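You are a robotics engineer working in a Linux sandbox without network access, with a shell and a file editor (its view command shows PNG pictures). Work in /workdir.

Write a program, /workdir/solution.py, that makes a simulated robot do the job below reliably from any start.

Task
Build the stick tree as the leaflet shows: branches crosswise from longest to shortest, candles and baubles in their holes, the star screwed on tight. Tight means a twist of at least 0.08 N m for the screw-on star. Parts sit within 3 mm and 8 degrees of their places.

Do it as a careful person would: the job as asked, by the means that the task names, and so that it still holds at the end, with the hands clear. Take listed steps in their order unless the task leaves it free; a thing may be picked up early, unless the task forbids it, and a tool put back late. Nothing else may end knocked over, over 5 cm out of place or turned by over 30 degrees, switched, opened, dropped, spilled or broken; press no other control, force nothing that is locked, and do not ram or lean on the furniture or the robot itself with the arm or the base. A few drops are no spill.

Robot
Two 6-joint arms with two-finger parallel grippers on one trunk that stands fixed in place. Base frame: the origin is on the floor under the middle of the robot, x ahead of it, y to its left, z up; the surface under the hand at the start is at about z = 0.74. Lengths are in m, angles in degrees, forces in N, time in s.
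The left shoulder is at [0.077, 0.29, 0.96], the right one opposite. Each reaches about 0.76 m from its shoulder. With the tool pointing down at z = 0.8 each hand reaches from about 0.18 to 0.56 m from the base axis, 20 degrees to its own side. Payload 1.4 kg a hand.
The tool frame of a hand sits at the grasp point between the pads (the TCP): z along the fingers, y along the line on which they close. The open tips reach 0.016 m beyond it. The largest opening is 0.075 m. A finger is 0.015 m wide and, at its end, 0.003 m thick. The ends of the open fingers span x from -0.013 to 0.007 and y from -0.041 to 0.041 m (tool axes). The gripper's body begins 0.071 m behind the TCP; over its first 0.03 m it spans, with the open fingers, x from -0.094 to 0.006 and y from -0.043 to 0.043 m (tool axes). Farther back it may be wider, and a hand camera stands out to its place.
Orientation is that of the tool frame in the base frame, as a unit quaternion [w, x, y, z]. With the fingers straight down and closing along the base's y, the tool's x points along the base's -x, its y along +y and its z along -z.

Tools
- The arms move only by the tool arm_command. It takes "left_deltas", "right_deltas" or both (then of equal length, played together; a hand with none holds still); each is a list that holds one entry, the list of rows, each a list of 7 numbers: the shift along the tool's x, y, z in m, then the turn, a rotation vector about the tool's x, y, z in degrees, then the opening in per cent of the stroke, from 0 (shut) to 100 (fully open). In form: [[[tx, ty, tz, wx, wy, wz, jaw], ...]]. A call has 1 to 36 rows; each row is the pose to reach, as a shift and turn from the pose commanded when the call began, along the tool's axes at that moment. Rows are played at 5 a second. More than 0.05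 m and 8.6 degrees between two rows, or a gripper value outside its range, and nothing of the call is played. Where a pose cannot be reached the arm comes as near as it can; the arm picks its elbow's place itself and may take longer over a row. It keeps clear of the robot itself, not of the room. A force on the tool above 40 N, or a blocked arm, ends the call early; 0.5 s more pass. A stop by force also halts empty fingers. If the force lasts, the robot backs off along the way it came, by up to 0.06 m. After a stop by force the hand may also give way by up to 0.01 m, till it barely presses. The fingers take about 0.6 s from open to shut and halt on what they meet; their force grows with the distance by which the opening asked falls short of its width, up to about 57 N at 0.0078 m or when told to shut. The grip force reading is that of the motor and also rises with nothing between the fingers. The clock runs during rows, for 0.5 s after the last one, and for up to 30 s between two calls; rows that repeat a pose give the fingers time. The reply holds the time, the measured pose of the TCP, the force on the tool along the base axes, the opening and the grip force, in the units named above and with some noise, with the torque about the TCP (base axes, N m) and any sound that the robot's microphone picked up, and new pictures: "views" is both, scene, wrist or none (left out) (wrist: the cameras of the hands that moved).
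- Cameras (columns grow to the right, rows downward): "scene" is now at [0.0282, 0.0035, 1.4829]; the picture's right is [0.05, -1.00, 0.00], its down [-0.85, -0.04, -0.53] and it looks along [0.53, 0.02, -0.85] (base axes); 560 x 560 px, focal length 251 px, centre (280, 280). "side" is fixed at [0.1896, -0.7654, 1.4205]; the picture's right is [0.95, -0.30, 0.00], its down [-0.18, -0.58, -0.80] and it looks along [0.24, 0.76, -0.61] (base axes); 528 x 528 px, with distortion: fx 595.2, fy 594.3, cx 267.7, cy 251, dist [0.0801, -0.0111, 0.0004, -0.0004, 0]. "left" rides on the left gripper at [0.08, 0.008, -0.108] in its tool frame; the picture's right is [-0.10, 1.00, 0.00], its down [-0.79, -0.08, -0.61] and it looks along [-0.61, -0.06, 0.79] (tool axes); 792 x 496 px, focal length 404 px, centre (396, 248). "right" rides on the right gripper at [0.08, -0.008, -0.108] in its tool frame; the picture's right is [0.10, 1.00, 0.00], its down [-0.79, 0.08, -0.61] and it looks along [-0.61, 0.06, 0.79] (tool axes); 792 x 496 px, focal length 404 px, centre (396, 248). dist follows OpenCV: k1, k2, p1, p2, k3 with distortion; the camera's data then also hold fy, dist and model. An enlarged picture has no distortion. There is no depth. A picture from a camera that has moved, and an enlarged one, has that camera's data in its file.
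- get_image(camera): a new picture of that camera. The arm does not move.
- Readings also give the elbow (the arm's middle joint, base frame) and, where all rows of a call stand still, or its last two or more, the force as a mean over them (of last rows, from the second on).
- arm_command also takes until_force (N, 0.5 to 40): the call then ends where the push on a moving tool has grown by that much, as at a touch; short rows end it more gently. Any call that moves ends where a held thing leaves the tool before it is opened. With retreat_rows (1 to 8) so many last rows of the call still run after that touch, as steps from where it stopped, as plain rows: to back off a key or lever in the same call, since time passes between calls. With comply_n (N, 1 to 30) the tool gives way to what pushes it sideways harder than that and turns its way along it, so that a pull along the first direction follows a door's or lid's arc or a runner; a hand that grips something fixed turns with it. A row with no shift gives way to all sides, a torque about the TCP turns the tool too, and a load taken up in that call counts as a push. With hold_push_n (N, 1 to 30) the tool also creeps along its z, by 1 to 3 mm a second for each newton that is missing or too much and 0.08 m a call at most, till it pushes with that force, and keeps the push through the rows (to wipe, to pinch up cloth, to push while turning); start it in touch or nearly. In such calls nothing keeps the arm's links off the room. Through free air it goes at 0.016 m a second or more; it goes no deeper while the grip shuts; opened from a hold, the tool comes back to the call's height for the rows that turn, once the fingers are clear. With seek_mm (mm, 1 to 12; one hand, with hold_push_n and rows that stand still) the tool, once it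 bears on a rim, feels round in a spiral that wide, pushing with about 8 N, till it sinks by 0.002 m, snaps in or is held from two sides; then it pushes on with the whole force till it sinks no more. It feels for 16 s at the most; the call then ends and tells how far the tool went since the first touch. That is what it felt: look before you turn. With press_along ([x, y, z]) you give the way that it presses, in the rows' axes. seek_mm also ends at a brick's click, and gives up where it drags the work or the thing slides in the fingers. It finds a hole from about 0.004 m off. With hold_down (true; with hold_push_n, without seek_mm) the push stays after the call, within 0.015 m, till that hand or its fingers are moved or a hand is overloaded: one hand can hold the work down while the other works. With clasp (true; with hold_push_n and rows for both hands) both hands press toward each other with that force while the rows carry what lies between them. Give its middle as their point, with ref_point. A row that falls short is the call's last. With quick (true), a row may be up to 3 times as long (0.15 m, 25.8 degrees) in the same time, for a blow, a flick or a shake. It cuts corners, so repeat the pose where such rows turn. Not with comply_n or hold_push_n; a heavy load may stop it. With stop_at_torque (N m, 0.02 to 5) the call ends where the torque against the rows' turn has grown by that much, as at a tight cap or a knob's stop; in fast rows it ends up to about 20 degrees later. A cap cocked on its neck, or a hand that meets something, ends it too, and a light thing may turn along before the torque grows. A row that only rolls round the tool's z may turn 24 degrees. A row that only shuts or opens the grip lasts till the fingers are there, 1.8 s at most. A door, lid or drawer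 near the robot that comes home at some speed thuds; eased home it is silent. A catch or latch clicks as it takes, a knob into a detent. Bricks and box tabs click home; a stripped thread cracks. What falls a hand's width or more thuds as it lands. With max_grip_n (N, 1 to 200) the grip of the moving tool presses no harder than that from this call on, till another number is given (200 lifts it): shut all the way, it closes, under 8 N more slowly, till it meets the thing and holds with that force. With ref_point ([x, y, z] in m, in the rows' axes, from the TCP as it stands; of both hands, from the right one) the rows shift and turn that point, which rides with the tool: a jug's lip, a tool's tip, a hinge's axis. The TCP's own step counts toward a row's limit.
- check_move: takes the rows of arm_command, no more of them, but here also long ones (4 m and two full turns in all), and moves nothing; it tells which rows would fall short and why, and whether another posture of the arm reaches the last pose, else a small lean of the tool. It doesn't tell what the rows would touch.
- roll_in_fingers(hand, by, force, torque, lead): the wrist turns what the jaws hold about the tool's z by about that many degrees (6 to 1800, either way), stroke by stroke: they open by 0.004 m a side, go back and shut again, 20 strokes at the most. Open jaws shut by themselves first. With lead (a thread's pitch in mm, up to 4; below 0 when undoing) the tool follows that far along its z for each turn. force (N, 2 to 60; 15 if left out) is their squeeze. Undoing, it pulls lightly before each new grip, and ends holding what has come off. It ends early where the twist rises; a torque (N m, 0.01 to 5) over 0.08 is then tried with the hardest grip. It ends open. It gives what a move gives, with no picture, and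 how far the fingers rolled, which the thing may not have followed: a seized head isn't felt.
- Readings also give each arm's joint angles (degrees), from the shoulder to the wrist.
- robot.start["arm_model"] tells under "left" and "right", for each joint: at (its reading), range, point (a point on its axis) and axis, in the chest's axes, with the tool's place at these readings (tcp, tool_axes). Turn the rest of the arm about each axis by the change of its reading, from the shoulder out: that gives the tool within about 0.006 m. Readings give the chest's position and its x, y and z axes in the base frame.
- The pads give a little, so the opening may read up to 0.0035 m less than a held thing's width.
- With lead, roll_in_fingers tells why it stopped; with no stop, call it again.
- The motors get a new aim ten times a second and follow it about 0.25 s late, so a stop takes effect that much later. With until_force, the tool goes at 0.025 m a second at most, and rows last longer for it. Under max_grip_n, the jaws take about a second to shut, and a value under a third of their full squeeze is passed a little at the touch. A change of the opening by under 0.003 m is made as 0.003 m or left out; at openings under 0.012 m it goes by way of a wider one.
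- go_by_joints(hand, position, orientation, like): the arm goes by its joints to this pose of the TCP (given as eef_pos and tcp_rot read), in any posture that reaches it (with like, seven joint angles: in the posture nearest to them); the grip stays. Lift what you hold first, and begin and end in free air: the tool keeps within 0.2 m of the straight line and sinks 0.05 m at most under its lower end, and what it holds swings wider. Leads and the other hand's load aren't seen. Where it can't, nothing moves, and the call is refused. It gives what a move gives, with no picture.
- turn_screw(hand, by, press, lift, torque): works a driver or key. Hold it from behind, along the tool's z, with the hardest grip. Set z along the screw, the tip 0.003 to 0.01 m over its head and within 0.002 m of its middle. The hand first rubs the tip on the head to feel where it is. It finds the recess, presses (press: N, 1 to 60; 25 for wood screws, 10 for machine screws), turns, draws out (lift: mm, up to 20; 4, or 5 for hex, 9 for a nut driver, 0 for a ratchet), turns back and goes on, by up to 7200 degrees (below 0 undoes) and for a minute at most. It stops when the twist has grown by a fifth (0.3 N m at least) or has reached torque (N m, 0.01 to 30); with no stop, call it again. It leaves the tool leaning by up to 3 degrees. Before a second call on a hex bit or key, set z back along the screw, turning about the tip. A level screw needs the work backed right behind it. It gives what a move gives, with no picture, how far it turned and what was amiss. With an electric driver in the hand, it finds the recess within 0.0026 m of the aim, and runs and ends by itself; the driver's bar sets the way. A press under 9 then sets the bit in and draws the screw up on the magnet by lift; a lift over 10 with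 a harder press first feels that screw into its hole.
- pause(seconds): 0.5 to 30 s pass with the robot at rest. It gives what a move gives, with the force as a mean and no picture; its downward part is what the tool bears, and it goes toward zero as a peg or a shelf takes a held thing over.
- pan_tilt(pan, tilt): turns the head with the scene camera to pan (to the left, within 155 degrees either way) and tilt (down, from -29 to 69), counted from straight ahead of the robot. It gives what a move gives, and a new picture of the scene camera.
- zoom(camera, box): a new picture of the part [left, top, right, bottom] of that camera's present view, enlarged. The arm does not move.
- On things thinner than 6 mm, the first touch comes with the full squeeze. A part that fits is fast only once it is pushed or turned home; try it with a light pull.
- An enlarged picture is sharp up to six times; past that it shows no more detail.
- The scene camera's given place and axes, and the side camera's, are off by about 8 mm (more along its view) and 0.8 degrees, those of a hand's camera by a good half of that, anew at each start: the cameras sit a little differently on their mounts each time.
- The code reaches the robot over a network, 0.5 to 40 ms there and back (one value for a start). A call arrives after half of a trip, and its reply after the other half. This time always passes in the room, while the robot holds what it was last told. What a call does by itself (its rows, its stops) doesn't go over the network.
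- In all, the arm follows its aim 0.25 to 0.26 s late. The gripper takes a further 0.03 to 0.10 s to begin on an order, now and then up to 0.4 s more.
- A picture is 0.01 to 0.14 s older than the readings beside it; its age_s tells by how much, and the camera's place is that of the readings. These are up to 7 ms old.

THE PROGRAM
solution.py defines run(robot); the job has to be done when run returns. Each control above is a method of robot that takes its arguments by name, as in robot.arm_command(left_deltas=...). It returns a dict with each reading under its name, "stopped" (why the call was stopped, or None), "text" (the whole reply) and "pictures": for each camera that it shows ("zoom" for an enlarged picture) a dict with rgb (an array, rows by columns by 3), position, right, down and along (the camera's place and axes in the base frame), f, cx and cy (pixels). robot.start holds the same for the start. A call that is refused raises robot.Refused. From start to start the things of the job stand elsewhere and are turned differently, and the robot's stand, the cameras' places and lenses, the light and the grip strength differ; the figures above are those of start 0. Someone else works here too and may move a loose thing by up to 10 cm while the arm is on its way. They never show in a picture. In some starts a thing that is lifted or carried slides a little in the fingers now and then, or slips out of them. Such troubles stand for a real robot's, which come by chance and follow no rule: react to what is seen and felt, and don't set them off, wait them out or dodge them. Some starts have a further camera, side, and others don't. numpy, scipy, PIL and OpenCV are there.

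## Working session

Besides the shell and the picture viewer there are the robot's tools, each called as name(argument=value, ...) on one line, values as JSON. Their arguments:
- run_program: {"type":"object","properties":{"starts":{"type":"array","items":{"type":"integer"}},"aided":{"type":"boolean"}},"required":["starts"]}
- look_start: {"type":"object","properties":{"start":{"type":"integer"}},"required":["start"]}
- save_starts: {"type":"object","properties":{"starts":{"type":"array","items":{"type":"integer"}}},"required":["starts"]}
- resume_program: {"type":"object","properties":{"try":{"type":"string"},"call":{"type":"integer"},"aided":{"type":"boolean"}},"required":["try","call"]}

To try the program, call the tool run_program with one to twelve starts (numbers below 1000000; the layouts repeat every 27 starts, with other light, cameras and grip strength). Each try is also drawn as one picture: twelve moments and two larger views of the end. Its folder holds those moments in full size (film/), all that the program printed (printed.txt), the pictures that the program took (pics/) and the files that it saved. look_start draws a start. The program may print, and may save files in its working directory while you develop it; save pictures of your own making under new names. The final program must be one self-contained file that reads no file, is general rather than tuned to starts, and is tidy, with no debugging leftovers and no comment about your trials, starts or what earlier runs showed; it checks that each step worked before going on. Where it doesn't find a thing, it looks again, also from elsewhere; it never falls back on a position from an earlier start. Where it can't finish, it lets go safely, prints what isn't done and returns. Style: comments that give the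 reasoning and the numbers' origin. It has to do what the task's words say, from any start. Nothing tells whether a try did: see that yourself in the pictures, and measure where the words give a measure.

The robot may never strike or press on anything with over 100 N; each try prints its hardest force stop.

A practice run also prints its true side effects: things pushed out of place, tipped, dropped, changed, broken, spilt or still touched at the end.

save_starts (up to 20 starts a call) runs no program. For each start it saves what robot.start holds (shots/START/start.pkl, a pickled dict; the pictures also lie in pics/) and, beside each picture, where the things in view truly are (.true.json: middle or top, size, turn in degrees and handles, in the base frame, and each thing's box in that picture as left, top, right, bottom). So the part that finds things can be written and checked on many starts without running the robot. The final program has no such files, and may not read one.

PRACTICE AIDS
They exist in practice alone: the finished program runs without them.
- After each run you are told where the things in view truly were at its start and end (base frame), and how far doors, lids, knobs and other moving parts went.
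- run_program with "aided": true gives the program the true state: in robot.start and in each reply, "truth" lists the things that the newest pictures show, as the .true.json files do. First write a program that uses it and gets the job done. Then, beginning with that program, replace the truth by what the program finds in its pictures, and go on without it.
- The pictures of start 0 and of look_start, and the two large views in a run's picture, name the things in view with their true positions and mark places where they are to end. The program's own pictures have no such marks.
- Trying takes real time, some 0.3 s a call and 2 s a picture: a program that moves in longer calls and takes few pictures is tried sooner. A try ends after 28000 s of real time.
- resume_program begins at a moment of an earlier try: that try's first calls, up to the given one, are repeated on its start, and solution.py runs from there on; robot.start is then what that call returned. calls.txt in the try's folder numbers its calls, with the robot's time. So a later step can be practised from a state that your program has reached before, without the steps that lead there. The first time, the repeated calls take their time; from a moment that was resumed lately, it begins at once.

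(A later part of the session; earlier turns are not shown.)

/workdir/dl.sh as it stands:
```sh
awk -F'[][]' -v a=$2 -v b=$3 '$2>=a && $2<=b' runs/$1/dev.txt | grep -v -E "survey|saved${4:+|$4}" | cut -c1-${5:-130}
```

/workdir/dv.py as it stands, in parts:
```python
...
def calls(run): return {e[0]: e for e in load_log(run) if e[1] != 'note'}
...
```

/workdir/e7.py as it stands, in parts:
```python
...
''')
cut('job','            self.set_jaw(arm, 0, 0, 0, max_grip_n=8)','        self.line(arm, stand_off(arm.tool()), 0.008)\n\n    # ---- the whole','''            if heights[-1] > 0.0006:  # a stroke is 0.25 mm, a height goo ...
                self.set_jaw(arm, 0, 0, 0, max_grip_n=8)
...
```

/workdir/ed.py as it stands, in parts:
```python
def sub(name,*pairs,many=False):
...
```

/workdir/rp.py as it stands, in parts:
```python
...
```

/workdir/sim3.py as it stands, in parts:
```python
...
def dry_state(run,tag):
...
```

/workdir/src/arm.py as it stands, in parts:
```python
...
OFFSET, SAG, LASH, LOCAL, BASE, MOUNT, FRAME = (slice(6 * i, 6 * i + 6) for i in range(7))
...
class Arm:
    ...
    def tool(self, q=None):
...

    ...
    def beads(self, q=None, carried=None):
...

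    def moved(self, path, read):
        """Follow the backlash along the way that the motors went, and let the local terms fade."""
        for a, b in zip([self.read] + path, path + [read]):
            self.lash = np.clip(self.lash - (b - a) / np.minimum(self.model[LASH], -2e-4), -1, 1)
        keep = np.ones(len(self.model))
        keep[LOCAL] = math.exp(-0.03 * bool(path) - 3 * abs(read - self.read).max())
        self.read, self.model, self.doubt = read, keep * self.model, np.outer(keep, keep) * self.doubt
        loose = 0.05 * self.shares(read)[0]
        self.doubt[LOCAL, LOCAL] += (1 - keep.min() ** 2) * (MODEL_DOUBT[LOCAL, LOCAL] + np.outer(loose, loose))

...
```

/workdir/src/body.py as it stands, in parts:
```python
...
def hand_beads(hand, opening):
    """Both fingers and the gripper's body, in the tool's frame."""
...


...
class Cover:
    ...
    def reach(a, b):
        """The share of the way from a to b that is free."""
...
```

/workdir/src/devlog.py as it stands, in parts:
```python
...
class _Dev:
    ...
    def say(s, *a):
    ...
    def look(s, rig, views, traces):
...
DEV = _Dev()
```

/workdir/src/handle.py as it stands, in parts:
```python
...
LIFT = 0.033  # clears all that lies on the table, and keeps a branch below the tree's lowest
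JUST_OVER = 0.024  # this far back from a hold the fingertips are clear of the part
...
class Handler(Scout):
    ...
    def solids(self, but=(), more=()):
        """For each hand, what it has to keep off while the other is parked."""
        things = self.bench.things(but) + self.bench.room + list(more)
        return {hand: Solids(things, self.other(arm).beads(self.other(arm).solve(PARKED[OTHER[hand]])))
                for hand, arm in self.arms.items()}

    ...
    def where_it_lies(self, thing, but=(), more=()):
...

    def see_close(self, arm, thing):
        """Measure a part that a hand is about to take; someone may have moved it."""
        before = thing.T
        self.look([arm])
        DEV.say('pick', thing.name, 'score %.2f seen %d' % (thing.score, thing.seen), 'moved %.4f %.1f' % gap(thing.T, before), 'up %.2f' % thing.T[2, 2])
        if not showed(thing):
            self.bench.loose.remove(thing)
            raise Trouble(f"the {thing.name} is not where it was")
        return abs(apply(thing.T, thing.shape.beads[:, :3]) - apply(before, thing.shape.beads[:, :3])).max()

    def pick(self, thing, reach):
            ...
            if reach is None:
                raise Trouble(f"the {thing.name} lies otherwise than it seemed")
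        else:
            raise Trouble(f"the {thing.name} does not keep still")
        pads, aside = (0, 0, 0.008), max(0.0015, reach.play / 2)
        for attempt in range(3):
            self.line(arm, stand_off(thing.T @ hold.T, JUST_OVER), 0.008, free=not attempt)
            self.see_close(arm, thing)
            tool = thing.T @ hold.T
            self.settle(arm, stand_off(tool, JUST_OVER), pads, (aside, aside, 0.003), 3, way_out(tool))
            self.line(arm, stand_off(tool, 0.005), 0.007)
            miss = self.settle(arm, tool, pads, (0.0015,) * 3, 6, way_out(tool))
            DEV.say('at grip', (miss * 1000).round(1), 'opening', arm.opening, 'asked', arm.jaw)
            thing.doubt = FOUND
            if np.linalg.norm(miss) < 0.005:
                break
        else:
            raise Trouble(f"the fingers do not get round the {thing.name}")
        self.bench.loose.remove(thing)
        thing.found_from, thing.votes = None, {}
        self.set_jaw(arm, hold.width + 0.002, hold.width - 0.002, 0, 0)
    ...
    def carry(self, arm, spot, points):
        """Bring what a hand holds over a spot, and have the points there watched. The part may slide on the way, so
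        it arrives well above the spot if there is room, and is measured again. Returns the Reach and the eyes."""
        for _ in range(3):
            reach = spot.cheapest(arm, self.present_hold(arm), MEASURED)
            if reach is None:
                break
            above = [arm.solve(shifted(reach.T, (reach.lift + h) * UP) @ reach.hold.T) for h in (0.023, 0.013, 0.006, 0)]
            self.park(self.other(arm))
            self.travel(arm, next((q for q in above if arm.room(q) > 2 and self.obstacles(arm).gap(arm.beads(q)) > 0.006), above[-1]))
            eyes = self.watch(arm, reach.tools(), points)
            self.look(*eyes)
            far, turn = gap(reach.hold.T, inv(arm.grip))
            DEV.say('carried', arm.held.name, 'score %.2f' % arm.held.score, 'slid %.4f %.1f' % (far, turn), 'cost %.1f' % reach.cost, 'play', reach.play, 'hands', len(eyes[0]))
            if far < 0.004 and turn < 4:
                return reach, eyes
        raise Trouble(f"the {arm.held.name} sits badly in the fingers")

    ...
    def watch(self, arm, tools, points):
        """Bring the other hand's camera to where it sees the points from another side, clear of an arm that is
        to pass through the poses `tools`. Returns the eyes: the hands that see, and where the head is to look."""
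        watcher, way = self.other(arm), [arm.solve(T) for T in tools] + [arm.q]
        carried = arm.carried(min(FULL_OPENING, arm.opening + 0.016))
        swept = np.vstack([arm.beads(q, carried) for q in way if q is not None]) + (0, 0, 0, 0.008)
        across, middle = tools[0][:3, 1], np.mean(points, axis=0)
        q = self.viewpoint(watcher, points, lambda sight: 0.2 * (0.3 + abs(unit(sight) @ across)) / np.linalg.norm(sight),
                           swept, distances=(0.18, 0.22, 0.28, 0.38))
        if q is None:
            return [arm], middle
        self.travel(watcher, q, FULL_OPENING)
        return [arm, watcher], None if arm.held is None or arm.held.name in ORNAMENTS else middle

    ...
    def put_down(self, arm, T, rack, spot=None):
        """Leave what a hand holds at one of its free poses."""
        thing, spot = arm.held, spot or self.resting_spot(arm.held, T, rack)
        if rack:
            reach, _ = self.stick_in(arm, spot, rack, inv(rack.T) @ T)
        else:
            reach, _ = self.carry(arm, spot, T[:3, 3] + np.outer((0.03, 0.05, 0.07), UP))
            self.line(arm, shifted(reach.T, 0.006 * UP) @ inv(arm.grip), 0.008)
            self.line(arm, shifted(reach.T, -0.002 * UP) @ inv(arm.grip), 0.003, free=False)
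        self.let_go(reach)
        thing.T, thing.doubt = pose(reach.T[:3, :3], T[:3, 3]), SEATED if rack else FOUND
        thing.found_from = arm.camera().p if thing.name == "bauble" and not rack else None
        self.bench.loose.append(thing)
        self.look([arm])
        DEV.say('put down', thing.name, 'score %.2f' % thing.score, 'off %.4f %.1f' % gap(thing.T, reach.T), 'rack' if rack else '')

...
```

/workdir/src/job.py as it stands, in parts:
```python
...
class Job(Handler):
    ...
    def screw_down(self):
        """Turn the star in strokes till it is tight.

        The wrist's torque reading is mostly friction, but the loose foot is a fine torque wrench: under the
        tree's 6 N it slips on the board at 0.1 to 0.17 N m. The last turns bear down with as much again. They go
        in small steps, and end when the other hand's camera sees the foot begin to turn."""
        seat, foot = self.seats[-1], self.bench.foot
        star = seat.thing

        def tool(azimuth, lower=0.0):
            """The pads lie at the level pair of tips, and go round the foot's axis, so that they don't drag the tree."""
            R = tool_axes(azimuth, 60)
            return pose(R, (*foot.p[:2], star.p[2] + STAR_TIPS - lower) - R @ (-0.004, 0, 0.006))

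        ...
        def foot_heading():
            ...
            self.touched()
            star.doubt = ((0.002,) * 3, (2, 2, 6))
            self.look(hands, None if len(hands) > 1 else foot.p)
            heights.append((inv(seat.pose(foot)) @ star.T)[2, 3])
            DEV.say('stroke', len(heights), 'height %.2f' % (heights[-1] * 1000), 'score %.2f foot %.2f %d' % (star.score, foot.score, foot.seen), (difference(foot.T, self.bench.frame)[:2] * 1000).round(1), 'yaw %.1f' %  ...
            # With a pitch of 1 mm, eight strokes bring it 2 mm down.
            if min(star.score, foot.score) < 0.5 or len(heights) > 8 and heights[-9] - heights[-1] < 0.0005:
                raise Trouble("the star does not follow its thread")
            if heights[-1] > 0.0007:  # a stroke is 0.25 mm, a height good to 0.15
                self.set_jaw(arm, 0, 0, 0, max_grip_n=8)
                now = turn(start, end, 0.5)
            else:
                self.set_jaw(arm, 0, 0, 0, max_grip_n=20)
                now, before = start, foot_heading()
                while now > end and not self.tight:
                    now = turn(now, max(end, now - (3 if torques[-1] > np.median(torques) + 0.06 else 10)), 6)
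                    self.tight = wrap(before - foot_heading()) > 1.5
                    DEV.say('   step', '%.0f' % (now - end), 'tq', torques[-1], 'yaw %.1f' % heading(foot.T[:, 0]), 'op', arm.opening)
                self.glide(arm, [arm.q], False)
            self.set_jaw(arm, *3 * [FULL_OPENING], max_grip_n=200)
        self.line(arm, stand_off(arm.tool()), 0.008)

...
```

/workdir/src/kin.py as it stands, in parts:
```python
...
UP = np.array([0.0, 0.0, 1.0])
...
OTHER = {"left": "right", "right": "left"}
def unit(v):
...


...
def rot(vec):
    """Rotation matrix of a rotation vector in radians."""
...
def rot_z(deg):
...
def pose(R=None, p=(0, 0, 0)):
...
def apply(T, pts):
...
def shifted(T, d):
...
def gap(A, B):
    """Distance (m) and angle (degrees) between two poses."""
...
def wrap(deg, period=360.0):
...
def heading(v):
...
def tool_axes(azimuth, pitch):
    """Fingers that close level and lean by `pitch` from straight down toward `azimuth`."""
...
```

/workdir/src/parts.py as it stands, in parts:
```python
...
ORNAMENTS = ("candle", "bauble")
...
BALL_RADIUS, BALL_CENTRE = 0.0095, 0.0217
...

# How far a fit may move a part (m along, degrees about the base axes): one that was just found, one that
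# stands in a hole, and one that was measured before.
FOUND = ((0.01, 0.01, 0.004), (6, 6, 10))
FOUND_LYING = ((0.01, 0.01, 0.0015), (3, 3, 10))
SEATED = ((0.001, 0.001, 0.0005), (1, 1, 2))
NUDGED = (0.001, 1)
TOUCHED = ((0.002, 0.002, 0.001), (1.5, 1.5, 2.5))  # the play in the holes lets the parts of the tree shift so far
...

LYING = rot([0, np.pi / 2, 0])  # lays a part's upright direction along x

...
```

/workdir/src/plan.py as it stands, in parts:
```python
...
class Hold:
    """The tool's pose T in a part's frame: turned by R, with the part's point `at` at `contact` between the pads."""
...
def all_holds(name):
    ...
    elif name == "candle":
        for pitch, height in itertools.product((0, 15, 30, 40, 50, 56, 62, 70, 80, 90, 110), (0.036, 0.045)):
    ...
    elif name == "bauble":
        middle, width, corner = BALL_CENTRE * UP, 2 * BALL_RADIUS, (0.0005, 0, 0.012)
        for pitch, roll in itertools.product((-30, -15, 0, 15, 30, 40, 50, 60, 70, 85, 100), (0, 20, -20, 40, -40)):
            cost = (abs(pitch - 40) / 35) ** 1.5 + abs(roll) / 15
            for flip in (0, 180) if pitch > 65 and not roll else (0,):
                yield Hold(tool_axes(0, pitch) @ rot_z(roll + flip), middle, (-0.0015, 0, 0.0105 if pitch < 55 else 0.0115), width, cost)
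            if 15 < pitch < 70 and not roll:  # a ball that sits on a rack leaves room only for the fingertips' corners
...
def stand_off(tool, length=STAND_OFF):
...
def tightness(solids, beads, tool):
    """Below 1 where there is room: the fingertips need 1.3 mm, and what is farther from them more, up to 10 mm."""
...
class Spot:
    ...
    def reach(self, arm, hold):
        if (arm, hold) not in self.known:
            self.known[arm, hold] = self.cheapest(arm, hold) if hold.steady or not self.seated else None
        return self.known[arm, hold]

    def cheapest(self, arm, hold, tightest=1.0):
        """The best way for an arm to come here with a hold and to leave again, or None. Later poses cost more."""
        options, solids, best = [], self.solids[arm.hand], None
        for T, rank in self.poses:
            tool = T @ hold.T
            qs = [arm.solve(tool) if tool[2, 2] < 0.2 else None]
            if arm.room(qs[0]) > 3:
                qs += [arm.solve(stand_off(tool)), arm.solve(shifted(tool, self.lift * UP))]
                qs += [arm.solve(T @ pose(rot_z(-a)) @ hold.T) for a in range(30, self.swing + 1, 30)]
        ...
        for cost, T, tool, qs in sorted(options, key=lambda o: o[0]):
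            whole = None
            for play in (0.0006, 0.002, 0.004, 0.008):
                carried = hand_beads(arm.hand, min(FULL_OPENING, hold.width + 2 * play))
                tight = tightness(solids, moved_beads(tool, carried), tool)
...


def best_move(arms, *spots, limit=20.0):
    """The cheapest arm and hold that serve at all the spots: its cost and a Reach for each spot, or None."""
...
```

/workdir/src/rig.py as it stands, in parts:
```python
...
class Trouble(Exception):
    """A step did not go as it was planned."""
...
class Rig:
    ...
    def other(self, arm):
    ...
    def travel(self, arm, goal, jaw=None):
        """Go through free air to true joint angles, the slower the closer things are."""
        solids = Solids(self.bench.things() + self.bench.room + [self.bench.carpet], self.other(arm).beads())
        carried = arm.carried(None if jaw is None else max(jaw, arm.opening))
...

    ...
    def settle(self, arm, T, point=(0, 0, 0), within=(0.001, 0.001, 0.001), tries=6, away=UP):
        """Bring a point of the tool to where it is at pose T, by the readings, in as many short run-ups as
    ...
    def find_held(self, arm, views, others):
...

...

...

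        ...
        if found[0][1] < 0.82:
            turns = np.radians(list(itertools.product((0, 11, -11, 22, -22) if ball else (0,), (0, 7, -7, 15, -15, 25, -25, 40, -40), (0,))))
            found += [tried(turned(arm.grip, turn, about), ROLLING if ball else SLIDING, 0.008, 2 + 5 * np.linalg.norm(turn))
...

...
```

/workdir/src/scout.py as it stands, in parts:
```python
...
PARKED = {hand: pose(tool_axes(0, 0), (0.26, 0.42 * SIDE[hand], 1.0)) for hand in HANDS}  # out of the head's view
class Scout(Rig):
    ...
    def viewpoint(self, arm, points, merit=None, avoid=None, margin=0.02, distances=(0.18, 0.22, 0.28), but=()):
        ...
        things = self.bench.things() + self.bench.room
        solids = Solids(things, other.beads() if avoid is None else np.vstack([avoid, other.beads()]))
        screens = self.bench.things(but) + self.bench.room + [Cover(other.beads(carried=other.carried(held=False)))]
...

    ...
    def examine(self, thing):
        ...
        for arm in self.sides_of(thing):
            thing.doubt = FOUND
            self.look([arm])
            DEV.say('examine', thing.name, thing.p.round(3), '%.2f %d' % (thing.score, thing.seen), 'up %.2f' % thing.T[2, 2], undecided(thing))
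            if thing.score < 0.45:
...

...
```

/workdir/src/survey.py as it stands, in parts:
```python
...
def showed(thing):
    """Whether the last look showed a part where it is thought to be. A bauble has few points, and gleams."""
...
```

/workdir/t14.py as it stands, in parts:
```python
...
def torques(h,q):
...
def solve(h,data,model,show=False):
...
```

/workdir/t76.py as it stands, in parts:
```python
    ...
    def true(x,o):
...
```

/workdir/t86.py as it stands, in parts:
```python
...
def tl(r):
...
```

```bash
cd /workdir && export OMP_NUM_THREADS=1 && for w in carried "line up"; do for p in bauble candle star; do echo "$w $p: $(grep -h "$w $p score" runs/029_*/dev.txt runs/028_*/dev.txt | sed 's/.*score \([0-9.]*\).*/\1/' | sort -n | awk '{a[NR]=$1} END {printf "n=%d ", NR; for(i=1;i<=14;i++) printf "%s ", a[i]; print "median", a[int(NR/2)]}')"; done; done; sed -n '/^class Trace/,/^def doubt_matrix/p' src/fit.py; sed -n '/^def fit(/,$p' src/fit.py
```

```text
carried bauble: n=74 0.51 0.66 0.67 0.69 0.70 0.72 0.73 0.75 0.75 0.75 0.75 0.76 0.76 0.78 median 0.85
carried candle: n=50 0.78 0.86 0.87 0.88 0.88 0.89 0.89 0.89 0.89 0.89 0.89 0.90 0.91 0.91 median 0.93
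carried star: n=18 0.84 0.84 0.86 0.88 0.89 0.89 0.89 0.91 0.91 0.91 0.91 0.91 0.92 0.92 median 0.91
line up bauble: n=138 0.53 0.60 0.70 0.70 0.71 0.73 0.74 0.74 0.76 0.78 0.79 0.79 0.79 0.80 median 0.89
line up candle: n=106 0.72 0.81 0.84 0.85 0.85 0.87 0.87 0.88 0.88 0.88 0.88 0.89 0.89 0.89 median 0.94
line up star: n=16 0.86 0.87 0.87 0.87 0.87 0.88 0.88 0.88 0.89 0.89 0.90 0.90 0.91 0.91 median 0.88
class Trace:
    """The edge points of one thing in one view, with the colour steps found across them."""

    def __init__(self, view, thing, others, reach, spacing):
        self.view, self.thing = view, thing
        eye = view.camera.p
        t = thing.shape.outline_points(apply(inv(thing.T), eye), spacing / view.f)
        points = apply(thing.T, t[:, :3])
        uv, depth = view.project(points)
        keep = view.inside(uv) & (depth > 0.03)
        self.expected = int(keep.sum())
        keep[keep] = ~hidden(eye, points[keep], [thing], -0.0003)
        keep[keep] = ~hidden(eye, points[keep], [o for o in others if o is not thing], -0.0002)
        t, points, uv = t[keep], points[keep], uv[keep]
        self.local, self.weight, self.uv, self.n = t[:, :3], t[:, 11], uv, len(t)
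        self.steps = np.arange(-reach, reach + 1)
        if not self.n:
            return
        R = thing.T[:3, :3]
        tangent = view.project(points + 1e-4 * t[:, 3:6] @ R.T)[0] - uv
        tangent /= np.linalg.norm(tangent, axis=1, keepdims=True) + 1e-12
        normal = tangent[:, ::-1] * (1, -1)
        inward = view.project(points + 1e-4 * t[:, 6:9] @ R.T)[0] - uv
        self.normal = normal * np.where((normal * inward).sum(1) < 0, -1, 1)[:, None]
        across = np.arange(-reach - 3, reach + 4)[None, :, None, None] * self.normal[:, None, None]
        along = np.array([-1.5, 0, 1.5])[None, None, :, None] * tangent[:, None, None]
        rgb = view.colours(uv[:, None, None] + across + along).mean(2)
        # The root evens out steps in bright and in dark places.
        tone = np.sqrt(rgb + 6)
        step = tone[:, 4:-2] - tone[:, 2:-4]
        self.slope = np.linalg.norm(rgb[:, 4:-2] - rgb[:, 2:-4], axis=2)
        strength = np.linalg.norm(step, axis=2) + np.linalg.norm(step - step.mean(2, keepdims=True), axis=2)
        match = np.ones_like(strength)
        for paint in np.unique(t[:, 9]).astype(int):
            rows = t[:, 9] == paint
            match[rows] = paint_match(rgb[rows, 6:], PAINTS[paint])
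        if reach < 10:  # deep shade shows no colour, but a step close to its expected place counts there too
            match = np.maximum(match, np.clip((55 - rgb[:, 6:].max(2)) / 25, 0, 0.9))
        rim = t[:, 10] == RIM
        match[rim] *= step[rim].sum(2) > 0
        self.strength = np.clip(strength - 0.15, 0, None) * match
        self.score = self.strength / (self.strength + 1.0)

    def best_shift(self, spread):
        """The shift in the picture at which most points lie on a step, and their mean score there."""
        reach = self.steps[-1]
        stride = max(1, reach // 20)
        grid = np.arange(-(reach // stride), reach // stride + 1) * stride
        shifts = np.stack(np.meshgrid(grid, grid), -1).reshape(-1, 2)
        shifts = shifts[np.linalg.norm(shifts, axis=1) <= reach]
        score = ndimage.gaussian_filter1d(ndimage.maximum_filter1d(self.score, 2 * (spread // 2) + stride, axis=1),
                                          max(0.5, spread / 2), axis=1)
        index = np.rint(self.normal @ shifts.T).astype(int) + reach
        votes = self.weight @ np.take_along_axis(score, index, 1) / self.weight.sum()
        best = np.argmax(votes * (1 - 0.15 * (shifts ** 2).sum(1) / reach ** 2))
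        return shifts[best], votes[best]

    def pick(self, width, shift=(0, 0)):
        """Take for each point the best step near where it is expected, to a fraction of a pixel."""
        off = self.steps - (self.normal @ shift)[:, None]
        peak = np.zeros_like(self.score, bool)
        peak[:, 1:-1] = (self.slope[:, 1:-1] >= self.slope[:, :-2]) & (self.slope[:, 1:-1] > self.slope[:, 2:])
        merit = self.score * peak * np.exp(-0.5 * (off / width) ** 2) * (abs(off) < 2.5 * width)
        k = np.clip(merit.argmax(1), 1, len(self.steps) - 2)
        i = np.arange(self.n)
        a, b, c = self.slope[i, k - 1], self.slope[i, k], self.slope[i, k + 1]
        fraction = np.clip(0.5 * (c - a) / np.maximum(2 * b - a - c, 1e-6), -0.5, 0.5)
        self.found = (self.uv * self.normal).sum(1) + self.steps[k] + fraction
        self.trust = self.weight * np.clip(2 * self.score[i, k], 0, 1) * (merit[i, k] > 0.01)

    def misfit(self):
        """Pixels by which each point misses its step, and their change with a move of the point (base axes)."""
        view = self.view
        points = apply(self.thing.T, self.local)
        uv, depth = view.project(points)
        slant = ((uv - view.centre) * self.normal).sum(1)
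        rate = np.column_stack([self.normal * view.f, -slant]) / depth[:, None] @ view.camera.T[:3, :3].T
        return (uv * self.normal).sum(1) - self.found, rate, points

    def agreement(self, within=1.5):
        """The share of the points that lie on a clear step."""
        if not self.n:
            return 0.0
        return float((self.trust * (abs(self.misfit()[0]) < within)).sum() / self.weight.sum())


def doubt_matrix(doubt):
def fit(pairs, others=(), search=0.0, rounds=(4, 2, 1.2), spacing=7):
    """Move the things and cameras that have a doubt until the edges lie on the pictures' colour steps.

    `pairs` are (view, thing); `search` (m; None: as the doubts allow) is how far each may be off at first, and
    `rounds` the pixels within which a step is sought after that. All that moved gets its remaining
    `covariance`. Returns the traces."""
    things = list({id(t): t for _, t in pairs}.values())
    blockers = things + [o for o in others if not any(o is t for t in things)]
    free = list({id(x): x for v, t in pairs for x in (v.camera, t, t.carrier) if x and x.doubt is not None}.values())
    slot = {id(x): slice(6 * i, 6 * i + 6) for i, x in enumerate(free)}
    prior = {id(x): x.T.copy() for x in free}
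    stiffness = [np.linalg.inv(doubt_matrix(x.doubt)) for x in free]
    traces, H = [], np.eye(6 * len(free))
    for turn, width in enumerate(rounds):
        traces = []
        for view, thing in pairs:
            wide = 0 if turn else leeway(view, thing) if search is None else search
            trace = Trace(view, thing, blockers, int(2.5 * width) + 2 + view.pixels(wide, thing.p), spacing)
            if trace.n:
                trace.pick(width, trace.best_shift(int(width))[0] if wide else (0, 0))
            traces.append(trace)
        for inner in range(5 if free else 0):
            H, g = np.zeros((6 * len(free),) * 2), np.zeros(6 * len(free))
            for x, K in zip(free, stiffness):
                s = slot[id(x)]
                H[s, s] += K
                g[s] += K @ difference(x.T, prior[id(x)])
            for trace in traces:
                camera, carrier = trace.view.camera, trace.thing.carrier
                movers = [(trace.thing, 1)] + ([] if carrier is camera else [(carrier, 1), (camera, -1)])
                movers = [(x, sign) for x, sign in movers if id(x) in slot]
                if not trace.n or not movers:
                    continue
                miss, rate, points = trace.misfit()
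                scale = max(0.5 * width, 0.6) if inner > 1 else max(width, np.median(abs(miss)))
                # Neighbouring points share their errors, so each counts as good to 1 px only.
                w = trace.trust / (1 + (miss / scale) ** 2)
                J = np.hstack([sign * np.hstack([rate, cross(points - x.p, rate)]) for x, sign in movers])
                index = np.r_[tuple(slot[id(x)] for x, _ in movers)]
                H[np.ix_(index, index)] += J.T @ (J * w[:, None])
                g[index] += J.T @ (w * miss)
            move = -np.linalg.solve(H, g)
            for x in free:
                old, x.T = x.T, displaced(x.T, move[slot[id(x)]])
                for rider in (t for t in blockers if t.carrier is x):
                    rider.T = x.T @ inv(old) @ rider.T
                    if id(rider) in prior:
                        prior[id(rider)] = x.T @ inv(old) @ prior[id(rider)]
    covariance = np.linalg.inv(H)
    for x in free:
        x.covariance = covariance[slot[id(x)], slot[id(x)]]
    return traces
```

```bash
cd /workdir && cat t96.py; cat sim3.py; cat ed.py; sh dl.sh 029_start36 600 640 "settle|travel|saved|   held|line up|tip" 150; grep -n "def tool_axes" -A8 src/kin.py; grep -n "def room_in_joints" -A6 src/kin.py; grep -n "def elbow_bend" -A4 src/kin.py
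```

```text
from sim3 import *
DEV.out=io.StringIO()
job=dry_state('028_start50','seen'); t=min((t for t in job.bench.loose if t.name=='bauble'),key=lambda t:t.p[0])
ball=apply(t.T,BALL_CENTRE*UP); S=job.solids([x for x in job.bench.loose]); R=[]
for arm in job.arms.values():
  print(arm.hand,'frame',arm.model[FRAME],'base',arm.model[BASE])
  for az,p,roll in itertools.product(range(-180,180,15),range(10,90,10),range(-180,180,15)):
    M=tool_axes(az,p)@rot_z(roll); tool=pose(M,ball-M@(0,0,0.013)); q=arm.solve(tool)
    if q is None or room_in_joints(arm.motors(q))<4: continue
    c=hand_beads(arm.hand,0.025); g=gap_to_body(moved_beads(forward(arm.hand,arm.motors(q)),c))
    if g<-0.03: continue
    ti=tightness(S[arm.hand],arm.beads(q,c),tool)
    R.append((round(min(g,S[arm.hand].gap(arm.beads(q,c)))*1000,1),round(g*1000,1),arm.hand,az,p,roll,round(ti,2),np.degrees(q).round(),((forward(arm.hand,arm.motors(q))[:3,3]-tool[:3,3])*1000).round()))
for r in sorted(R,key=lambda r:-r[0])[:30:3]: print(*r)
"""sim3.py TAG RUN... : dry planner from saved states"""
from sim2 import *
def dry_state(run,tag):
    job=DEV.load(Dry,types.SimpleNamespace(Refused=KeyError),sorted(glob.glob('/workdir/runs/%s/state_%s_*.pkl'%(run,tag)))[0]); job.notes=[]; [job.bench.keep_up(t) for t in job.bench.loose]; return job
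if __name__=='__main__':
  DEV.out=io.StringIO()
  for run in sys.argv[2:]:
    job=dry_state(run,sys.argv[1]); t0=time.time()
    try:
        while job.empty_seats():
            name=job.empty_seats()[0].name
            if not any(t.name==name for t in job.bench.loose): job.notes.append('none'); job.take_in(job.empty_seats()[0],part(name,np.eye(4)),job.empty_seats()[0].pose(job.bench.foot)); continue
            job.make_room(); job.fill(*job.fetch(job.empty_seats(name)))
        res='ok'
    except Trouble as t: res='FAIL %s'%t
    print(run,res,' '.join(job.notes),'%.0f s'%(time.time()-t0),flush=True)
def sub(name,*pairs,many=False):
    path='/workdir/src/%s.py'%name; s=open(path).read()
    for a,b in zip(pairs[::2],pairs[1::2]):
        assert s.count(a)==1 or (s.count(a) and many),(path,a,s.count(a))
        s=s.replace(a,b)
    open(path,'w').write(s)
def cut(name,start,end,new):
    path='/workdir/src/%s.py'%name; s=open(path).read(); a=s.index(start); b=s.index(end,a+1) if end else len(s)
    open(path,'w').write(s[:a]+new+s[b:])
[611] left bauble 0.97 32 [ 0.2  0.6 -0.1 -1.7  2.9 -2. ] foot [ 0.1 -0.4  0.1 -0.1  0.  -2.8]
[611] TROUBLE there is no way to take the bauble
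[618] TROUBLE there is no way to take the bauble
[621] TROUBLE there is no way to take the bauble
[626] examine bauble [ 0.628 -0.403  0.742] 0.88 26 up 0.29 False
[626] TROUBLE there is no way to take the bauble
[633] examine bauble [ 0.629 -0.402  0.742] 0.93 27 up 0.30 False
[633] TROUBLE there is no way to take the bauble
[640] examine bauble [ 0.628 -0.397  0.746] 0.70 24 up 0.13 True
87:def tool_axes(azimuth, pitch):
88-    """Fingers that close level and lean by `pitch` from straight down toward `azimuth`."""
89-    c, s = np.cos(np.radians(pitch)), np.sin(np.radians(pitch))
90-    return rot_z(azimuth) @ np.array([[-c, 0, s], [0, 1, 0], [-s, 0, -c]])
91-
92-
93-# ---------------------------------------------------------------- the arms' geometry
94-# Link sizes from robot.start["arm_model"]. Joint angles are in radians and, for both arms alike,
95-# zero with the upper arm upright, the forearm level and the fingers straight down.
156:def room_in_joints(q):
157-    """Degrees left to the nearest joint limit; below 0 out of reach. Within 12 degrees of straight the
158-    elbow has only 3 mm of reach in hand, so that counts as its limit."""
159-    if q is None:
160-        return -90.0
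161-    return min(math.degrees(np.minimum(q - JOINT_LOW, JOINT_HIGH - q).min()), elbow_bend(q) - 12)
162-
152:def elbow_bend(q):
153-    return 90 - math.degrees(FOREARM_RISE + q[2])
154-
155-
156-def room_in_joints(q):
```

```bash
cd /workdir && export OMP_NUM_THREADS=1 && cat > t104.py <<'E'
from sim3 import *
DEV.out=io.StringIO()
for run,tag in (('029_start36','end'),('028_start36','seen')):
  job=dry_state(run,tag); t=max((t for t in job.bench.loose if t.name=='bauble'),key=lambda t:t.p[0])
  ball=apply(t.T,BALL_CENTRE*UP); S=job.solids([t]); R=[]; arm=job.arms['right']
  print(run,ball,'stem heading',heading(-t.T[:3,2]),'frame',job.bench.frame[:3,3],'arm',np.degrees(arm.model[OFFSET]).round(1),arm.model[FRAME][:3])
  for az,p,roll in itertools.product(range(-60,45,10),range(20,90,5),range(-40,41,10)):
    M=tool_axes(az,p)@rot_z(roll); tool=pose(M,ball-M@(0.0005,0,0.012)); qs=[arm.solve(x) for x in (tool,stand_off(tool),shifted(tool,LIFT*UP))]
    room=min(map(arm.room,qs))
    if room<0: continue
    c=hand_beads(arm.hand,0.025); ti=tightness(S[arm.hand],arm.beads(qs[0],c),tool)
    R.append((round(ti,2),round(room,1),az,p,roll,(M.T@-t.T[:3,2]).round(2)))
  for r in sorted(R,key=lambda r:r[0]+3/r[1])[:24:3]: print(*r)
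  print(best_move(job.arms.values(),job.where_it_lies(t)))
E
python t104.py
```

```text
029_start36 [ 0.6485 -0.3978  0.7486] stem heading -165.62868080201196 frame [ 0.4402 -0.0597  0.749 ] arm [ 0.   0.5  0.4 -0.2  1.2  3. ] [-0.0115 -0.008  -0.    ]
0.45 42.1 -10 40 0 [ 0.85 -0.4  -0.34]
0.45 38.6 10 40 0 [ 0.92 -0.07 -0.39]
0.44 30.7 -10 35 0 [ 0.88 -0.4  -0.27]
0.45 33.4 20 40 0 [ 0.91  0.09 -0.39]
0.44 29.3 -20 35 0 [ 0.81 -0.54 -0.22]
0.45 31.3 -40 40 0 [ 0.61 -0.78 -0.14]
0.44 25.6 -30 35 0 [ 0.73 -0.67 -0.16]
0.45 21.9 40 45 0 [ 0.81  0.41 -0.41]
None
028_start36 [ 0.6434 -0.3988  0.7491] stem heading -165.06624121782892 frame [ 0.4402 -0.0598  0.749 ] arm [-0.   0.7  0.3 -0.2  1.3  3.1] [-0.0125 -0.0049  0.0002]
0.39 40.1 10 40 0 [ 0.9  -0.08 -0.43]
0.38 31.8 0 35 0 [ 0.91 -0.25 -0.33]
0.38 28.9 10 35 0 [ 0.93 -0.08 -0.35]
0.38 23.4 20 35 0 [ 0.93  0.09 -0.35]
0.46 48.9 10 45 0 [ 0.86 -0.08 -0.5 ]
0.37 16.5 0 30 0 [ 0.94 -0.25 -0.25]
0.37 11.7 10 30 0 [ 0.96 -0.08 -0.26]
0.59 33.1 -10 35 10 [ 0.78 -0.55 -0.3 ]
(9.791797810080073, <rp.Reach object at 0x7ff09bcb4910>)
```

```bash
cd /workdir && for s in 28 29 32 37 38 44 46 47 51 52; do echo "$s free: $(grep stroke runs/029_start$s/dev.txt | sed 's/.*tq \[\(.*\)\]/\1/' | head -19 | tail -18| sort -n | awk '{a[NR]=$1*100} END {print a[1], a[9], a[NR]}') | $(grep "   step" runs/029_start$s/dev.txt | tail -32 | awk '{printf "%d%s ", $5*100+0.5, ($3==0?"|":"")}')"; done; python - <<'E'
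from t86 import tl
from dv import *
w=lambda a,m=90:(a+m/2)%m-m/2
for run,lo,hi in (('029_start37',936,958),('029_start44',993,1002)):
    C=calls(run)
    for n in range(lo,hi):
        T=tl(C[n][3])
        if T: print(n,C[n-1][3].get('left_wrist_torque',[0]*3)[2],C[n-1][3].get('right_wrist_torque',[0]*3)[2],[(t['name'][:4],round(w(t['yaw']))) for t in T if 'rod' in t['name'] or 'trunk' in t['name']],[round(w(t['yaw'])) for t in sorted(T,key=lambda t:-t['size'][0]) if 'branch' in t['name']])
E
```

```text
28 free: 2 6 8 | 8 4| 8 6 2 7 6 10 5 10 8| 8 7 6 6 9 7 11 6 9 3| 3 8 6 6 12 12 19 20 22 33 36 
29 free: 2 8 15 | 6| 5 6 4 5 10 8 8 8 8| 4 8 10 5 8 9 6 4 4 5| 7 6 7 9 11 12 18 21 20 27 40 37 
32 free: 5 7 11 | 6 10 6 9 5 6 10 11 7| 7 5 9 9 7 6 8 10 10| 10 4 9 3 5 8 7 12 16 14| 18 30 37 41 
37 free: 2 7 11 | 9 8 5 10 4 8| 7 11 5 6 9 9 5 5 11| 1| 7 9 9 8 8 10 10 11 17 17| 18 16 19 26 35 39 
38 free: 4 7 11 | 7 8 9 4 8 5 7 6| 7 7 7 9 11 10 7 7 4| 7| 7 7 6 7 6 14 15 16 13 18 17 19 28 33 
44 free: 4 8 11 | 8 10 6 8 8 10 9| 8 5 6 5 8 10 8 11 8| 7 11 11 11 7 7 8 13 16 17 14| 21 19 24 34 38 
46 free: 4 7 9 | 7 7 9 7 8 6 6 4 3| 3 7 7 9 4 7 8 7 3| 5 7 6 7 4 3 7 9 16| 15| 12 22 31 37 
47 free: 2 6 13 | 9 8 8 8 11| 7| 6 8 8 6 3 9 8 7 8 7| 8 7 5 8 7 11 18 18 19 21 18 27 38 37| 37 41 
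51 free: 4 7 13 | 7 10 8 11 8 7 5| 8 10 9 8 7 10 11 6 7| 14 12 8 11 8 6 10 16 19 15 21 19| 19 25 33 34 
52 free: 6 7 10 | 9| 9 4 9 8 10 5 6 9 6 5| 6 6 4 7 6 9 9 8 8| 6 4 6 8 9 12 17 18 21 19 24 33 
936 0.01 0.17 [('squa', -6)] [-2, -4, -4, -4, -4, -4, -4, -4]
937 0 0 [('squa', -6)] [-3, -4, -4, -4, -4, -4, -5, -5]
938 -0.01 0.17 [('squa', -6)] [-3, -4, -4, -4, -4, -4, -5, -5]
939 0 0 [('squa', -7)] [-3, -4, -4, -4, -4, -5, -5, -5]
940 -0.03 0.13 [('squa', -4)] [-3, -4, -4, -4, -4, -5, -5, -5]
941 -0.01 0.02 [('squa', -4)] [-3, -4, -4, -4, -4, -5, -5, -5]
942 0.05 -0.06 [('squa', -4)] [-3, -4, -4, -4, -4, -5, -5, -5]
943 0 0 [('squa', -4)] [-3, -4, -4, -4, -4, -5, -5, -5]
944 0 0 [('squa', -4)] [-3, -4, -4, -4, -4, -5, -5, -5]
945 -0.02 -0.08 [('squa', -4)] [-3, -4, -4, -4, -4, -5, -5, -5]
946 0 0 [('squa', -6)] [-3, -4, -5, -5, -5, -5, -6, -6]
947 0.01 0.18 [('squa', -6)] [-3, -4, -5, -5, -5, -5, -6, -6]
948 0 0 [('squa', -7)] [-3, -4, -5, -5, -5, -6, -6, -6]
949 -0.01 0.16 [('squa', -7)] [-3, -4, -5, -5, -5, -6, -6, -6]
950 0 0 [('squa', -7)] [-3, -4, -5, -5, -5, -6, -6, -6]
951 -0.03 0.19 [('squa', -7)] [-3, -4, -5, -5, -5, -6, -6, -6]
952 0 0 [('squa', -8)] [-3, -5, -5, -5, -6, -6, -6, -6]
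953 0.01 0.26 [('squa', -8)] [-3, -5, -5, -5, -6, -6, -6, -6]
954 0 0 [('squa', -10)] [-6, -7, -7, -8, -8, -8, -9, -9]
955 0.02 0.35 [('squa', -10)] [-6, -7, -7, -8, -8, -8, -9, -9]
956 0 0 [('squa', -13)] [-9, -10, -10, -11, -11, -11, -11, -12]
957 0.02 0.39 [('squa', -13)] [-9, -10, -10, -11, -11, -11, -11, -12]
993 0.05 0.21 [('squa', -7)] [-3, -4, -4, -5, -5, -5, -5, -6]
994 0 0 [('squa', -7)] [-3, -4, -4, -5, -5, -5, -6, -6]
995 0.04 0.19 [('squa', -7)] [-3, -4, -4, -5, -5, -5, -6, -6]
996 0 0 [('squa', -8)] [-3, -4, -5, -5, -5, -6, -6, -6]
997 0.05 0.24 [('squa', -8)] [-3, -4, -5, -5, -5, -6, -6, -6]
998 0 0 [('squa', -10)] [-6, -6, -7, -7, -8, -8, -8, -8]
999 0.06 0.34 [('squa', -10)] [-6, -6, -7, -7, -8, -8, -8, -8]
1000 0 0 [('squa', -13)] [-8, -9, -10, -10, -11, -11, -11, -11]
1001 0.06 0.38 [('squa', -13)] [-8, -9, -10, -10, -11, -11, -11, -11]
```

```bash
cd /workdir && export OMP_NUM_THREADS=1
python - <<'E'
from ed import *
sub('parts','''# How far a fit may move a part (m along, degrees about the base axes): one that was just found, one that
# stands in a hole, and one that was measured before.
FOUND = ((0.01, 0.01, 0.004), (6, 6, 10))
FOUND_LYING = ((0.01, 0.01, 0.0015), (3, 3, 10))
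''','''# How far a fit may move a part (m along, degrees about the base axes): one that was just found, one that
# stands in a hole, and one that was measured before.
FOUND = ((0.01, 0.01, 0.004), (6, 6, 10))
FOUND_LYING = ((0.01, 0.01, 0.0015), (3, 3, 10))
FOUND_STANDING = ((0.01, 0.01, 0.0015), (0.6, 0.6, 10))
''','''LYING = rot([0, np.pi / 2, 0])''','''def afresh(thing):
    """The doubt of a part that is measured anew. One camera hardly tells how a slim thing leans toward it."""
    if thing.name not in ("rod", *ORNAMENTS):
        return FOUND
    return FOUND_STANDING if thing.T[2, 2] > 0.99 else FOUND_LYING


LYING = rot([0, np.pi / 2, 0])''')
sub('scout','''            thing.doubt = FOUND
''','''            thing.doubt = afresh(thing)
''','''other.beads() if avoid is None else np.vstack([avoid, other.beads()])''','''other.berth() if avoid is None else np.vstack([avoid, other.berth()])''')
sub('arm','''    def moved(self, path, read):''','''    def berth(self, q=None, carried=None):
        """The beads that the other arm keeps off. The robot's own check takes the links for some 25 mm thicker."""
        beads = self.beads(q, carried)
        beads[:, 3] += np.minimum(0.004 + 0.1 * np.linalg.norm(beads[:, :3] - self.tool(q)[:3, 3], axis=1), 0.027)
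        return beads

    def moved(self, path, read):''')
sub('rig','''[self.bench.carpet], self.other(arm).beads())''','''[self.bench.carpet], self.other(arm).berth())''',
'''(0, 7, -7, 15, -15, 25, -25, 40, -40)''','''(0, 7, -7, 15, -15, 25, -25, 40, -40)''')
sub('handle','''self.other(arm).beads(self.other(arm).solve(PARKED[OTHER[hand]]))''','''self.other(arm).berth(self.other(arm).solve(PARKED[OTHER[hand]]))''',
'''np.vstack([arm.beads(q, carried) for q in way if q is not None]) + (0, 0, 0, 0.008)''','''np.vstack([arm.berth(q, carried) for q in way if q is not None])''',
'''        """Measure a part that a hand is about to take; someone may have moved it."""''','''        """Measure a part that a hand is about to take, unless the tree hides it; someone may have moved it."""''',
'''        if not showed(thing):
            self.bench.loose.remove(thing)''','''        if thing.seen > 9 and not showed(thing):
            self.bench.loose.remove(thing)''',
'''            thing.doubt = FOUND
            self.travel''','''            thing.doubt = afresh(thing)
            self.travel''',
'''            tool = thing.T @ hold.T
            self.settle(arm, stand_off(tool, JUST_OVER)''','''            tool = thing.T @ hold.T
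            far, turn = gap(stand_off(tool, JUST_OVER), arm.tool())
            if far > 0.012 or turn > 12:
                raise Trouble(f"the {thing.name} lies otherwise than it seemed")
            self.settle(arm, stand_off(tool, JUST_OVER)''',
'''            thing.doubt = FOUND
            if np.linalg''','''            thing.doubt = afresh(thing)
            if np.linalg''',
'''        self.look([arm])
        DEV.say('lifted''','''        if thing.name not in ORNAMENTS:  # one camera would only mislead about so small a thing
            self.look([arm])
        DEV.say('lifted''',
'''            if far < 0.004 and turn < 4:
                return reach, eyes''','''            if far < 0.004 and turn < 4 and arm.held.score > (0.6 if arm.held.name in ORNAMENTS and spot.seated else 0):
                return reach, eyes''',
'''        thing.T, thing.doubt = pose(reach.T[:3, :3], T[:3, 3]), SEATED if rack else FOUND
''','''        thing.T = pose(reach.T[:3, :3], T[:3, 3])
        thing.doubt = SEATED if rack else afresh(thing)
''')
sub('plan','''((-30, -15, 0, 15, 30, 40, 50, 60, 70, 85, 100), (0, 20, -20, 40, -40))''','''((-48, -30, -15, 0, 15, 30, 40, 50, 60, 70, 85, 100, 115, 128), (0, 20, -20, 40, -40))''',
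'''if pitch > 65 and not roll else (0,):
                yield Hold(tool_axes(0, pitch) @ rot_z(roll + flip)''','''if 65 < pitch < 110 and not roll else (0,):
                yield Hold(tool_axes(0, pitch) @ rot_z(roll + flip)''',
'''self.cheapest(arm, hold) if hold.steady or not self.seated else None
        return self.known[arm, hold]
''','''self.cheapest(arm, hold)
        return self.known[arm, hold]
''',
'''        options, solids, best = [], self.solids[arm.hand], None
''','''        options, solids, best = [], self.solids[arm.hand], None
        sight = np.linspace((0, 0, 0.01), arm.mount[:3, 3], 12)  # from between the pads to the hand's camera
        # Within 30 degrees of that line a bauble's stem is behind its ball, and can't be aimed.
        if self.seated and (not hold.steady or self.name == "bauble" and hold.T[2, :3] @ unit(sight[-1] - sight[0]) > 0.866):
            return None
''','''            whole = None
            for play''','''            whole = None
            cost += 4 * (solids.gap(np.pad(apply(stand_off(tool), sight[-1]) * SHARES + apply(tool, sight[0]) * (1 - SHARES), ((0, 0), (0, 1)))) < 0.004)
            for play''')
sub('job','''        The wrist's torque reading is mostly friction, but the loose foot is a fine torque wrench: under the
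        tree's 6 N it slips on the board at 0.1 to 0.17 N m. The last turns bear down with as much again. They go
        in small steps, and end when the other hand's camera sees the foot begin to turn."""''','''        The last turns go in small steps, and end when the torque has grown by 0.18 N m over that of the free
        strokes. That is twice what is asked; much more would twist the branches out of true. The hand bears down
        with 6 N, so that the loose foot holds up to about 0.28 N m. If the foot is seen to turn, that ends them too."""''',
'''            if heights[-1] > 0.0007:''','''            if heights[-1] > 0.0006:''',
'''                    now = turn(now, max(end, now - (3 if torques[-1] > np.median(torques) + 0.06 else 10)), 6)
                    self.tight = wrap(before - foot_heading()) > 1.5
''','''                    now = turn(now, max(end, now - (2 if max(torques[-2:]) > np.median(torques) + 0.06 else 8)), 6)
                    self.tight = wrap(before - foot_heading()) > 1.5 or torques[-1] > np.median(torques) + 0.18
''')
E
grep -n "def moved_beads" -A4 src/*.py | cut -d- -f3-; grep -n "np.pad" src/{head,kin,shapes,fit,parts,body,survey,eye,arm,rig,plan,scout,handle,job}.py | cut -c1-120; grep -n "np.append(.*\[None\]" src/*.py | cut -c1-150; cat sim2.py
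```

```text
src/body.py:28:def moved_beads(T, beads):
    return np.column_stack([beads[:, :3] @ T[:3, :3].T + T[:3, 3], beads[:, 3]])


def hand_beads(hand, opening):
src/survey.py:135:        depth = -Solids(self.fixed[3:4] + self.room[:1]).gap(np.pad(points, ((0, 0), (0, 1))))
src/plan.py:160:            cost += 4 * (solids.gap(np.pad(apply(stand_off(tool), sight[-1]) * SHARES + apply(tool, sigh
src/scout.py:125:        left = left[Solids(bench.fixed[:3] + [bench.foot] + bench.room).gaps(np.pad(left, ((0, 0), (0, 
src/survey.py:194:            for yaw in () if leans and props.gap(np.append(p, BALL_RADIUS)[None]) > 0.003 else range(0, 360, step):
src/survey.py:311:        middle = np.append(apply(thing.T, thing.shape.beads[:, :3].mean(0)), 0)[None]
"""offline: the planning logic alone, on the saved layouts"""
from rp import *
import time, io
def layout(s,rng):
    T={}
    for c in ('scene','left','right','side'):
        try: d=json.load(open(f'shots/{s}/pics/000_{c}.true.json'))
        except: continue
        for t in d['things']: T[(t['name'],tuple(t['centre']))]=t
    T=list(T.values()); rod=[t for t in T if 'rod' in t['name']][0]
    F=pose(None,np.array([*rod['centre'][:2],0.749])-[0.125,0.075,0]); b=Bench(F); b.room.append(leaflet_card(F@{**pickle.load(open('tmp/cards.pkl','rb')),23:pose(None,(.25,.2,-.009)),25:pose(None,(.24,.2,-.009))}[s%27]))
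    b.loose.append(part('rod',b.fixed[0].T.copy()))
    for i in (0,1,6,7): b.loose.append(part('candle',b.rack_holes()[i][1]))
    for t in T:
        c=np.array(t['centre'])
        if 'branch' in t['name']:
            k=int(np.argmin(abs(np.array(BRANCH_LENGTHS)-t['size'][0]))); R=rot_z(t['yaw'])
            if t['tilt']>1: R=max((R@rot(np.radians(t['tilt'])*np.array([np.cos(a),np.sin(a),0])) for a in np.radians(np.arange(0,360,3))),key=lambda R:Solids([b.fixed[3],b.room[0]]).gap(moved_beads(pose(R,c),SHAPES['branch %d'%(k+1)].beads)))
            b.loose.append(part('branch %d'%(k+1),pose(R,c)))
        if 'bauble' in t['name']:
            R,h=resting('bauble') if t['tilt']>30 else (np.eye(3),0)
            R=rot_z(rng.uniform(0,360))@R; p=c-R[:,2]*0.0155; p[2]=b.floor(c)+h
            b.loose.append(part('bauble',pose(R,p)))
    for name in b.missing(KIT): b.loose.append(scatter(b,name,rng,name=='bauble'))
    return b
def scatter(b,name,rng,stand=False,near=None):
    while True:
        R,h=(np.eye(3),0) if stand else resting(name)
        R=rot_z(rng.uniform(0,360))@R
        p=b.frame[:3,3]+(rng.uniform(-.17,.18),rng.uniform(-.4,.4),0) if near is None else near+(*rng.uniform(-.07,.07,2),0)
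        p[2]=b.floor(p)+h
        t=part(name,pose(R,p-R@SHAPES[name].bounds[0]*(1,1,0))); B=moved_beads(t.T,t.shape.beads)
        if len({b.floor(x) for x in B[:,:3]})==1 and 0.23<p[0]<0.58 and Solids([x for x in b.things() if x.name!='board']).gap(B)>0.01: return t
class Dry(Job):
    def __init__(s,start,bench):
        s.robot=types.SimpleNamespace(start=start,Refused=KeyError); Job.__init__(s,s.robot); s.bench=bench; s.notes=[]
    def pick(s,thing,reach):
        s.bench.loose.remove(thing); reach.arm.held=thing; reach.arm.grip=inv(reach.hold.T); reach.arm.opening=reach.hold.width-0.001
    def put_down(s,arm,T,rack):
        t=arm.held; r=s.resting_spot(t,T,rack).cheapest(arm,s.present_hold(arm),MEASURED); assert r
        arm.held=None; t.T=r.T if not rack else pose(r.T[:3,:3],T[:3,3]); t.T=pose(t.T[:3,:3],T[:3,3]); s.bench.loose.append(t); s.notes.append('mv:'+t.name.replace('branch ','b')+('R' if rack else ''))
    def fill(s,arm,seat):
        r=s.spot_of(seat,s.solids()).cheapest(arm,s.present_hold(arm),MEASURED); assert r
        if r.cost>4: s.notes.append('%d:%.0f'%(s.seats.index(seat),r.cost))
        t,arm.held=arm.held,None; s.take_in(seat,t,seat.pose(s.bench.foot))
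def dry(s,seed,mess=0):
    rng=np.random.default_rng(seed); job=Dry(pickle.load(open(f'shots/{s}/start.pkl','rb')),layout(s,rng)); t0=time.time(); worst=0
    try:
        while job.empty_seats():
            t1=time.time(); name=job.empty_seats()[0].name
            if rng.random()<mess and name!='rod':
                t=[t for t in job.bench.loose if t.name==name][0]; job.bench.loose.remove(t)
                job.bench.loose.append(scatter(job.bench,name,rng,near=t.p.copy())); job.notes.append('!'+name.replace('branch ','b'))
            job.make_room(); job.fill(*job.fetch(job.empty_seats(name))); worst=max(worst,time.time()-t1)
        res='ok'
    except Trouble as t:
        res='FAIL %s %s'%(t,[(x.p-job.bench.foot.p).round(3).tolist()+[round(heading(x.T[:,2] if x.T[2,2]<.8 else x.T[:,0]))] for x in job.bench.loose if x.name==name]); pickle.dump((s,job.bench.frame,[(x.name,x.T) for x in job.bench.loose],[x.thing is not None for x in job.seats]),open('tmp/fail_%d_%d.pkl'%(s,seed),'wb'))
    print(s,job.bench.foot.p[:2].round(2),res,' '.join(job.notes),'%.0f s (%.0f)'%(time.time()-t0,worst),flush=True)
if __name__=='__main__':
    DEV.out=io.StringIO()
    for s in eval(sys.argv[1]): dry(s,s+int(sys.argv[2]),float(sys.argv[3]))
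def failed(s,seed):
    s,frame,loose,filled=pickle.load(open('tmp/fail_%d_%d.pkl'%(s,seed),'rb'))
    job=Dry(pickle.load(open(f'shots/{s}/start.pkl','rb')),Bench(frame)); job.bench.loose=[part(n,T) for n,T in loose]
    for seat,f in zip(job.seats,filled):
        if f: job.take_in(seat,part(seat.name,seat.pose(job.bench.foot)),seat.pose(job.bench.foot))
    return job
def desc(tool):
    z=tool[:3,2]; return 'az%4.0f p%3.0f ytilt%3.0f'%(wrap(heading(tool[:3,1])-90),np.degrees(np.arccos(-z[2]))*(-1 if tool[2,0]>0.01 else 1),np.degrees(np.arcsin(tool[2,1])))
def why(job,spot,n=6):
    """least tight options, with the bead that is tightest"""
    R=[]
    for hold in holds(spot.name):
        for arm in job.arms.values():
            for T,rank in spot.poses:
                tool=T@hold.T
                if tool[2,2]>0.2: continue
                qs=[arm.solve(x) for x in (tool,stand_off(tool),shifted(tool,spot.lift*UP))]; room=min(map(arm.room,qs))
                if room<-2: continue
                carried=hand_beads(arm.hand,hold.width+0.0012); worst=None
                    B=arm.beads(q,carried); t=arm.tool(q); need=np.minimum(0.0008+0.035*np.linalg.norm(B[:,:3]-t[:3,3],axis=1),0.01); g=spot.solids[arm.hand].gaps(B); i=np.argmin(g/need)
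                    if worst is None or g[i]/need[i]<worst[0]: worst=(g[i]/need[i],k,g[i],(apply(inv(t),B[i,:3])*1000).round(),B[i,:3].round(3))
                R.append((min(worst[0],room/6),arm.hand,desc(tool),'room %.0f'%room,'hc %.1f rank %d'%(hold.cost,rank),(hold.T[:3,3]*1000).round(),'g/need %.2f at%d gap %.4f'%worst[:3],worst[3],worst[4],np.degrees(qs[int(np.argmin([arm.room(q) for q in qs]))]).round()))
    for r in sorted(R,key=lambda r:-r[0])[:n]: print('  ',*r[1:])
```

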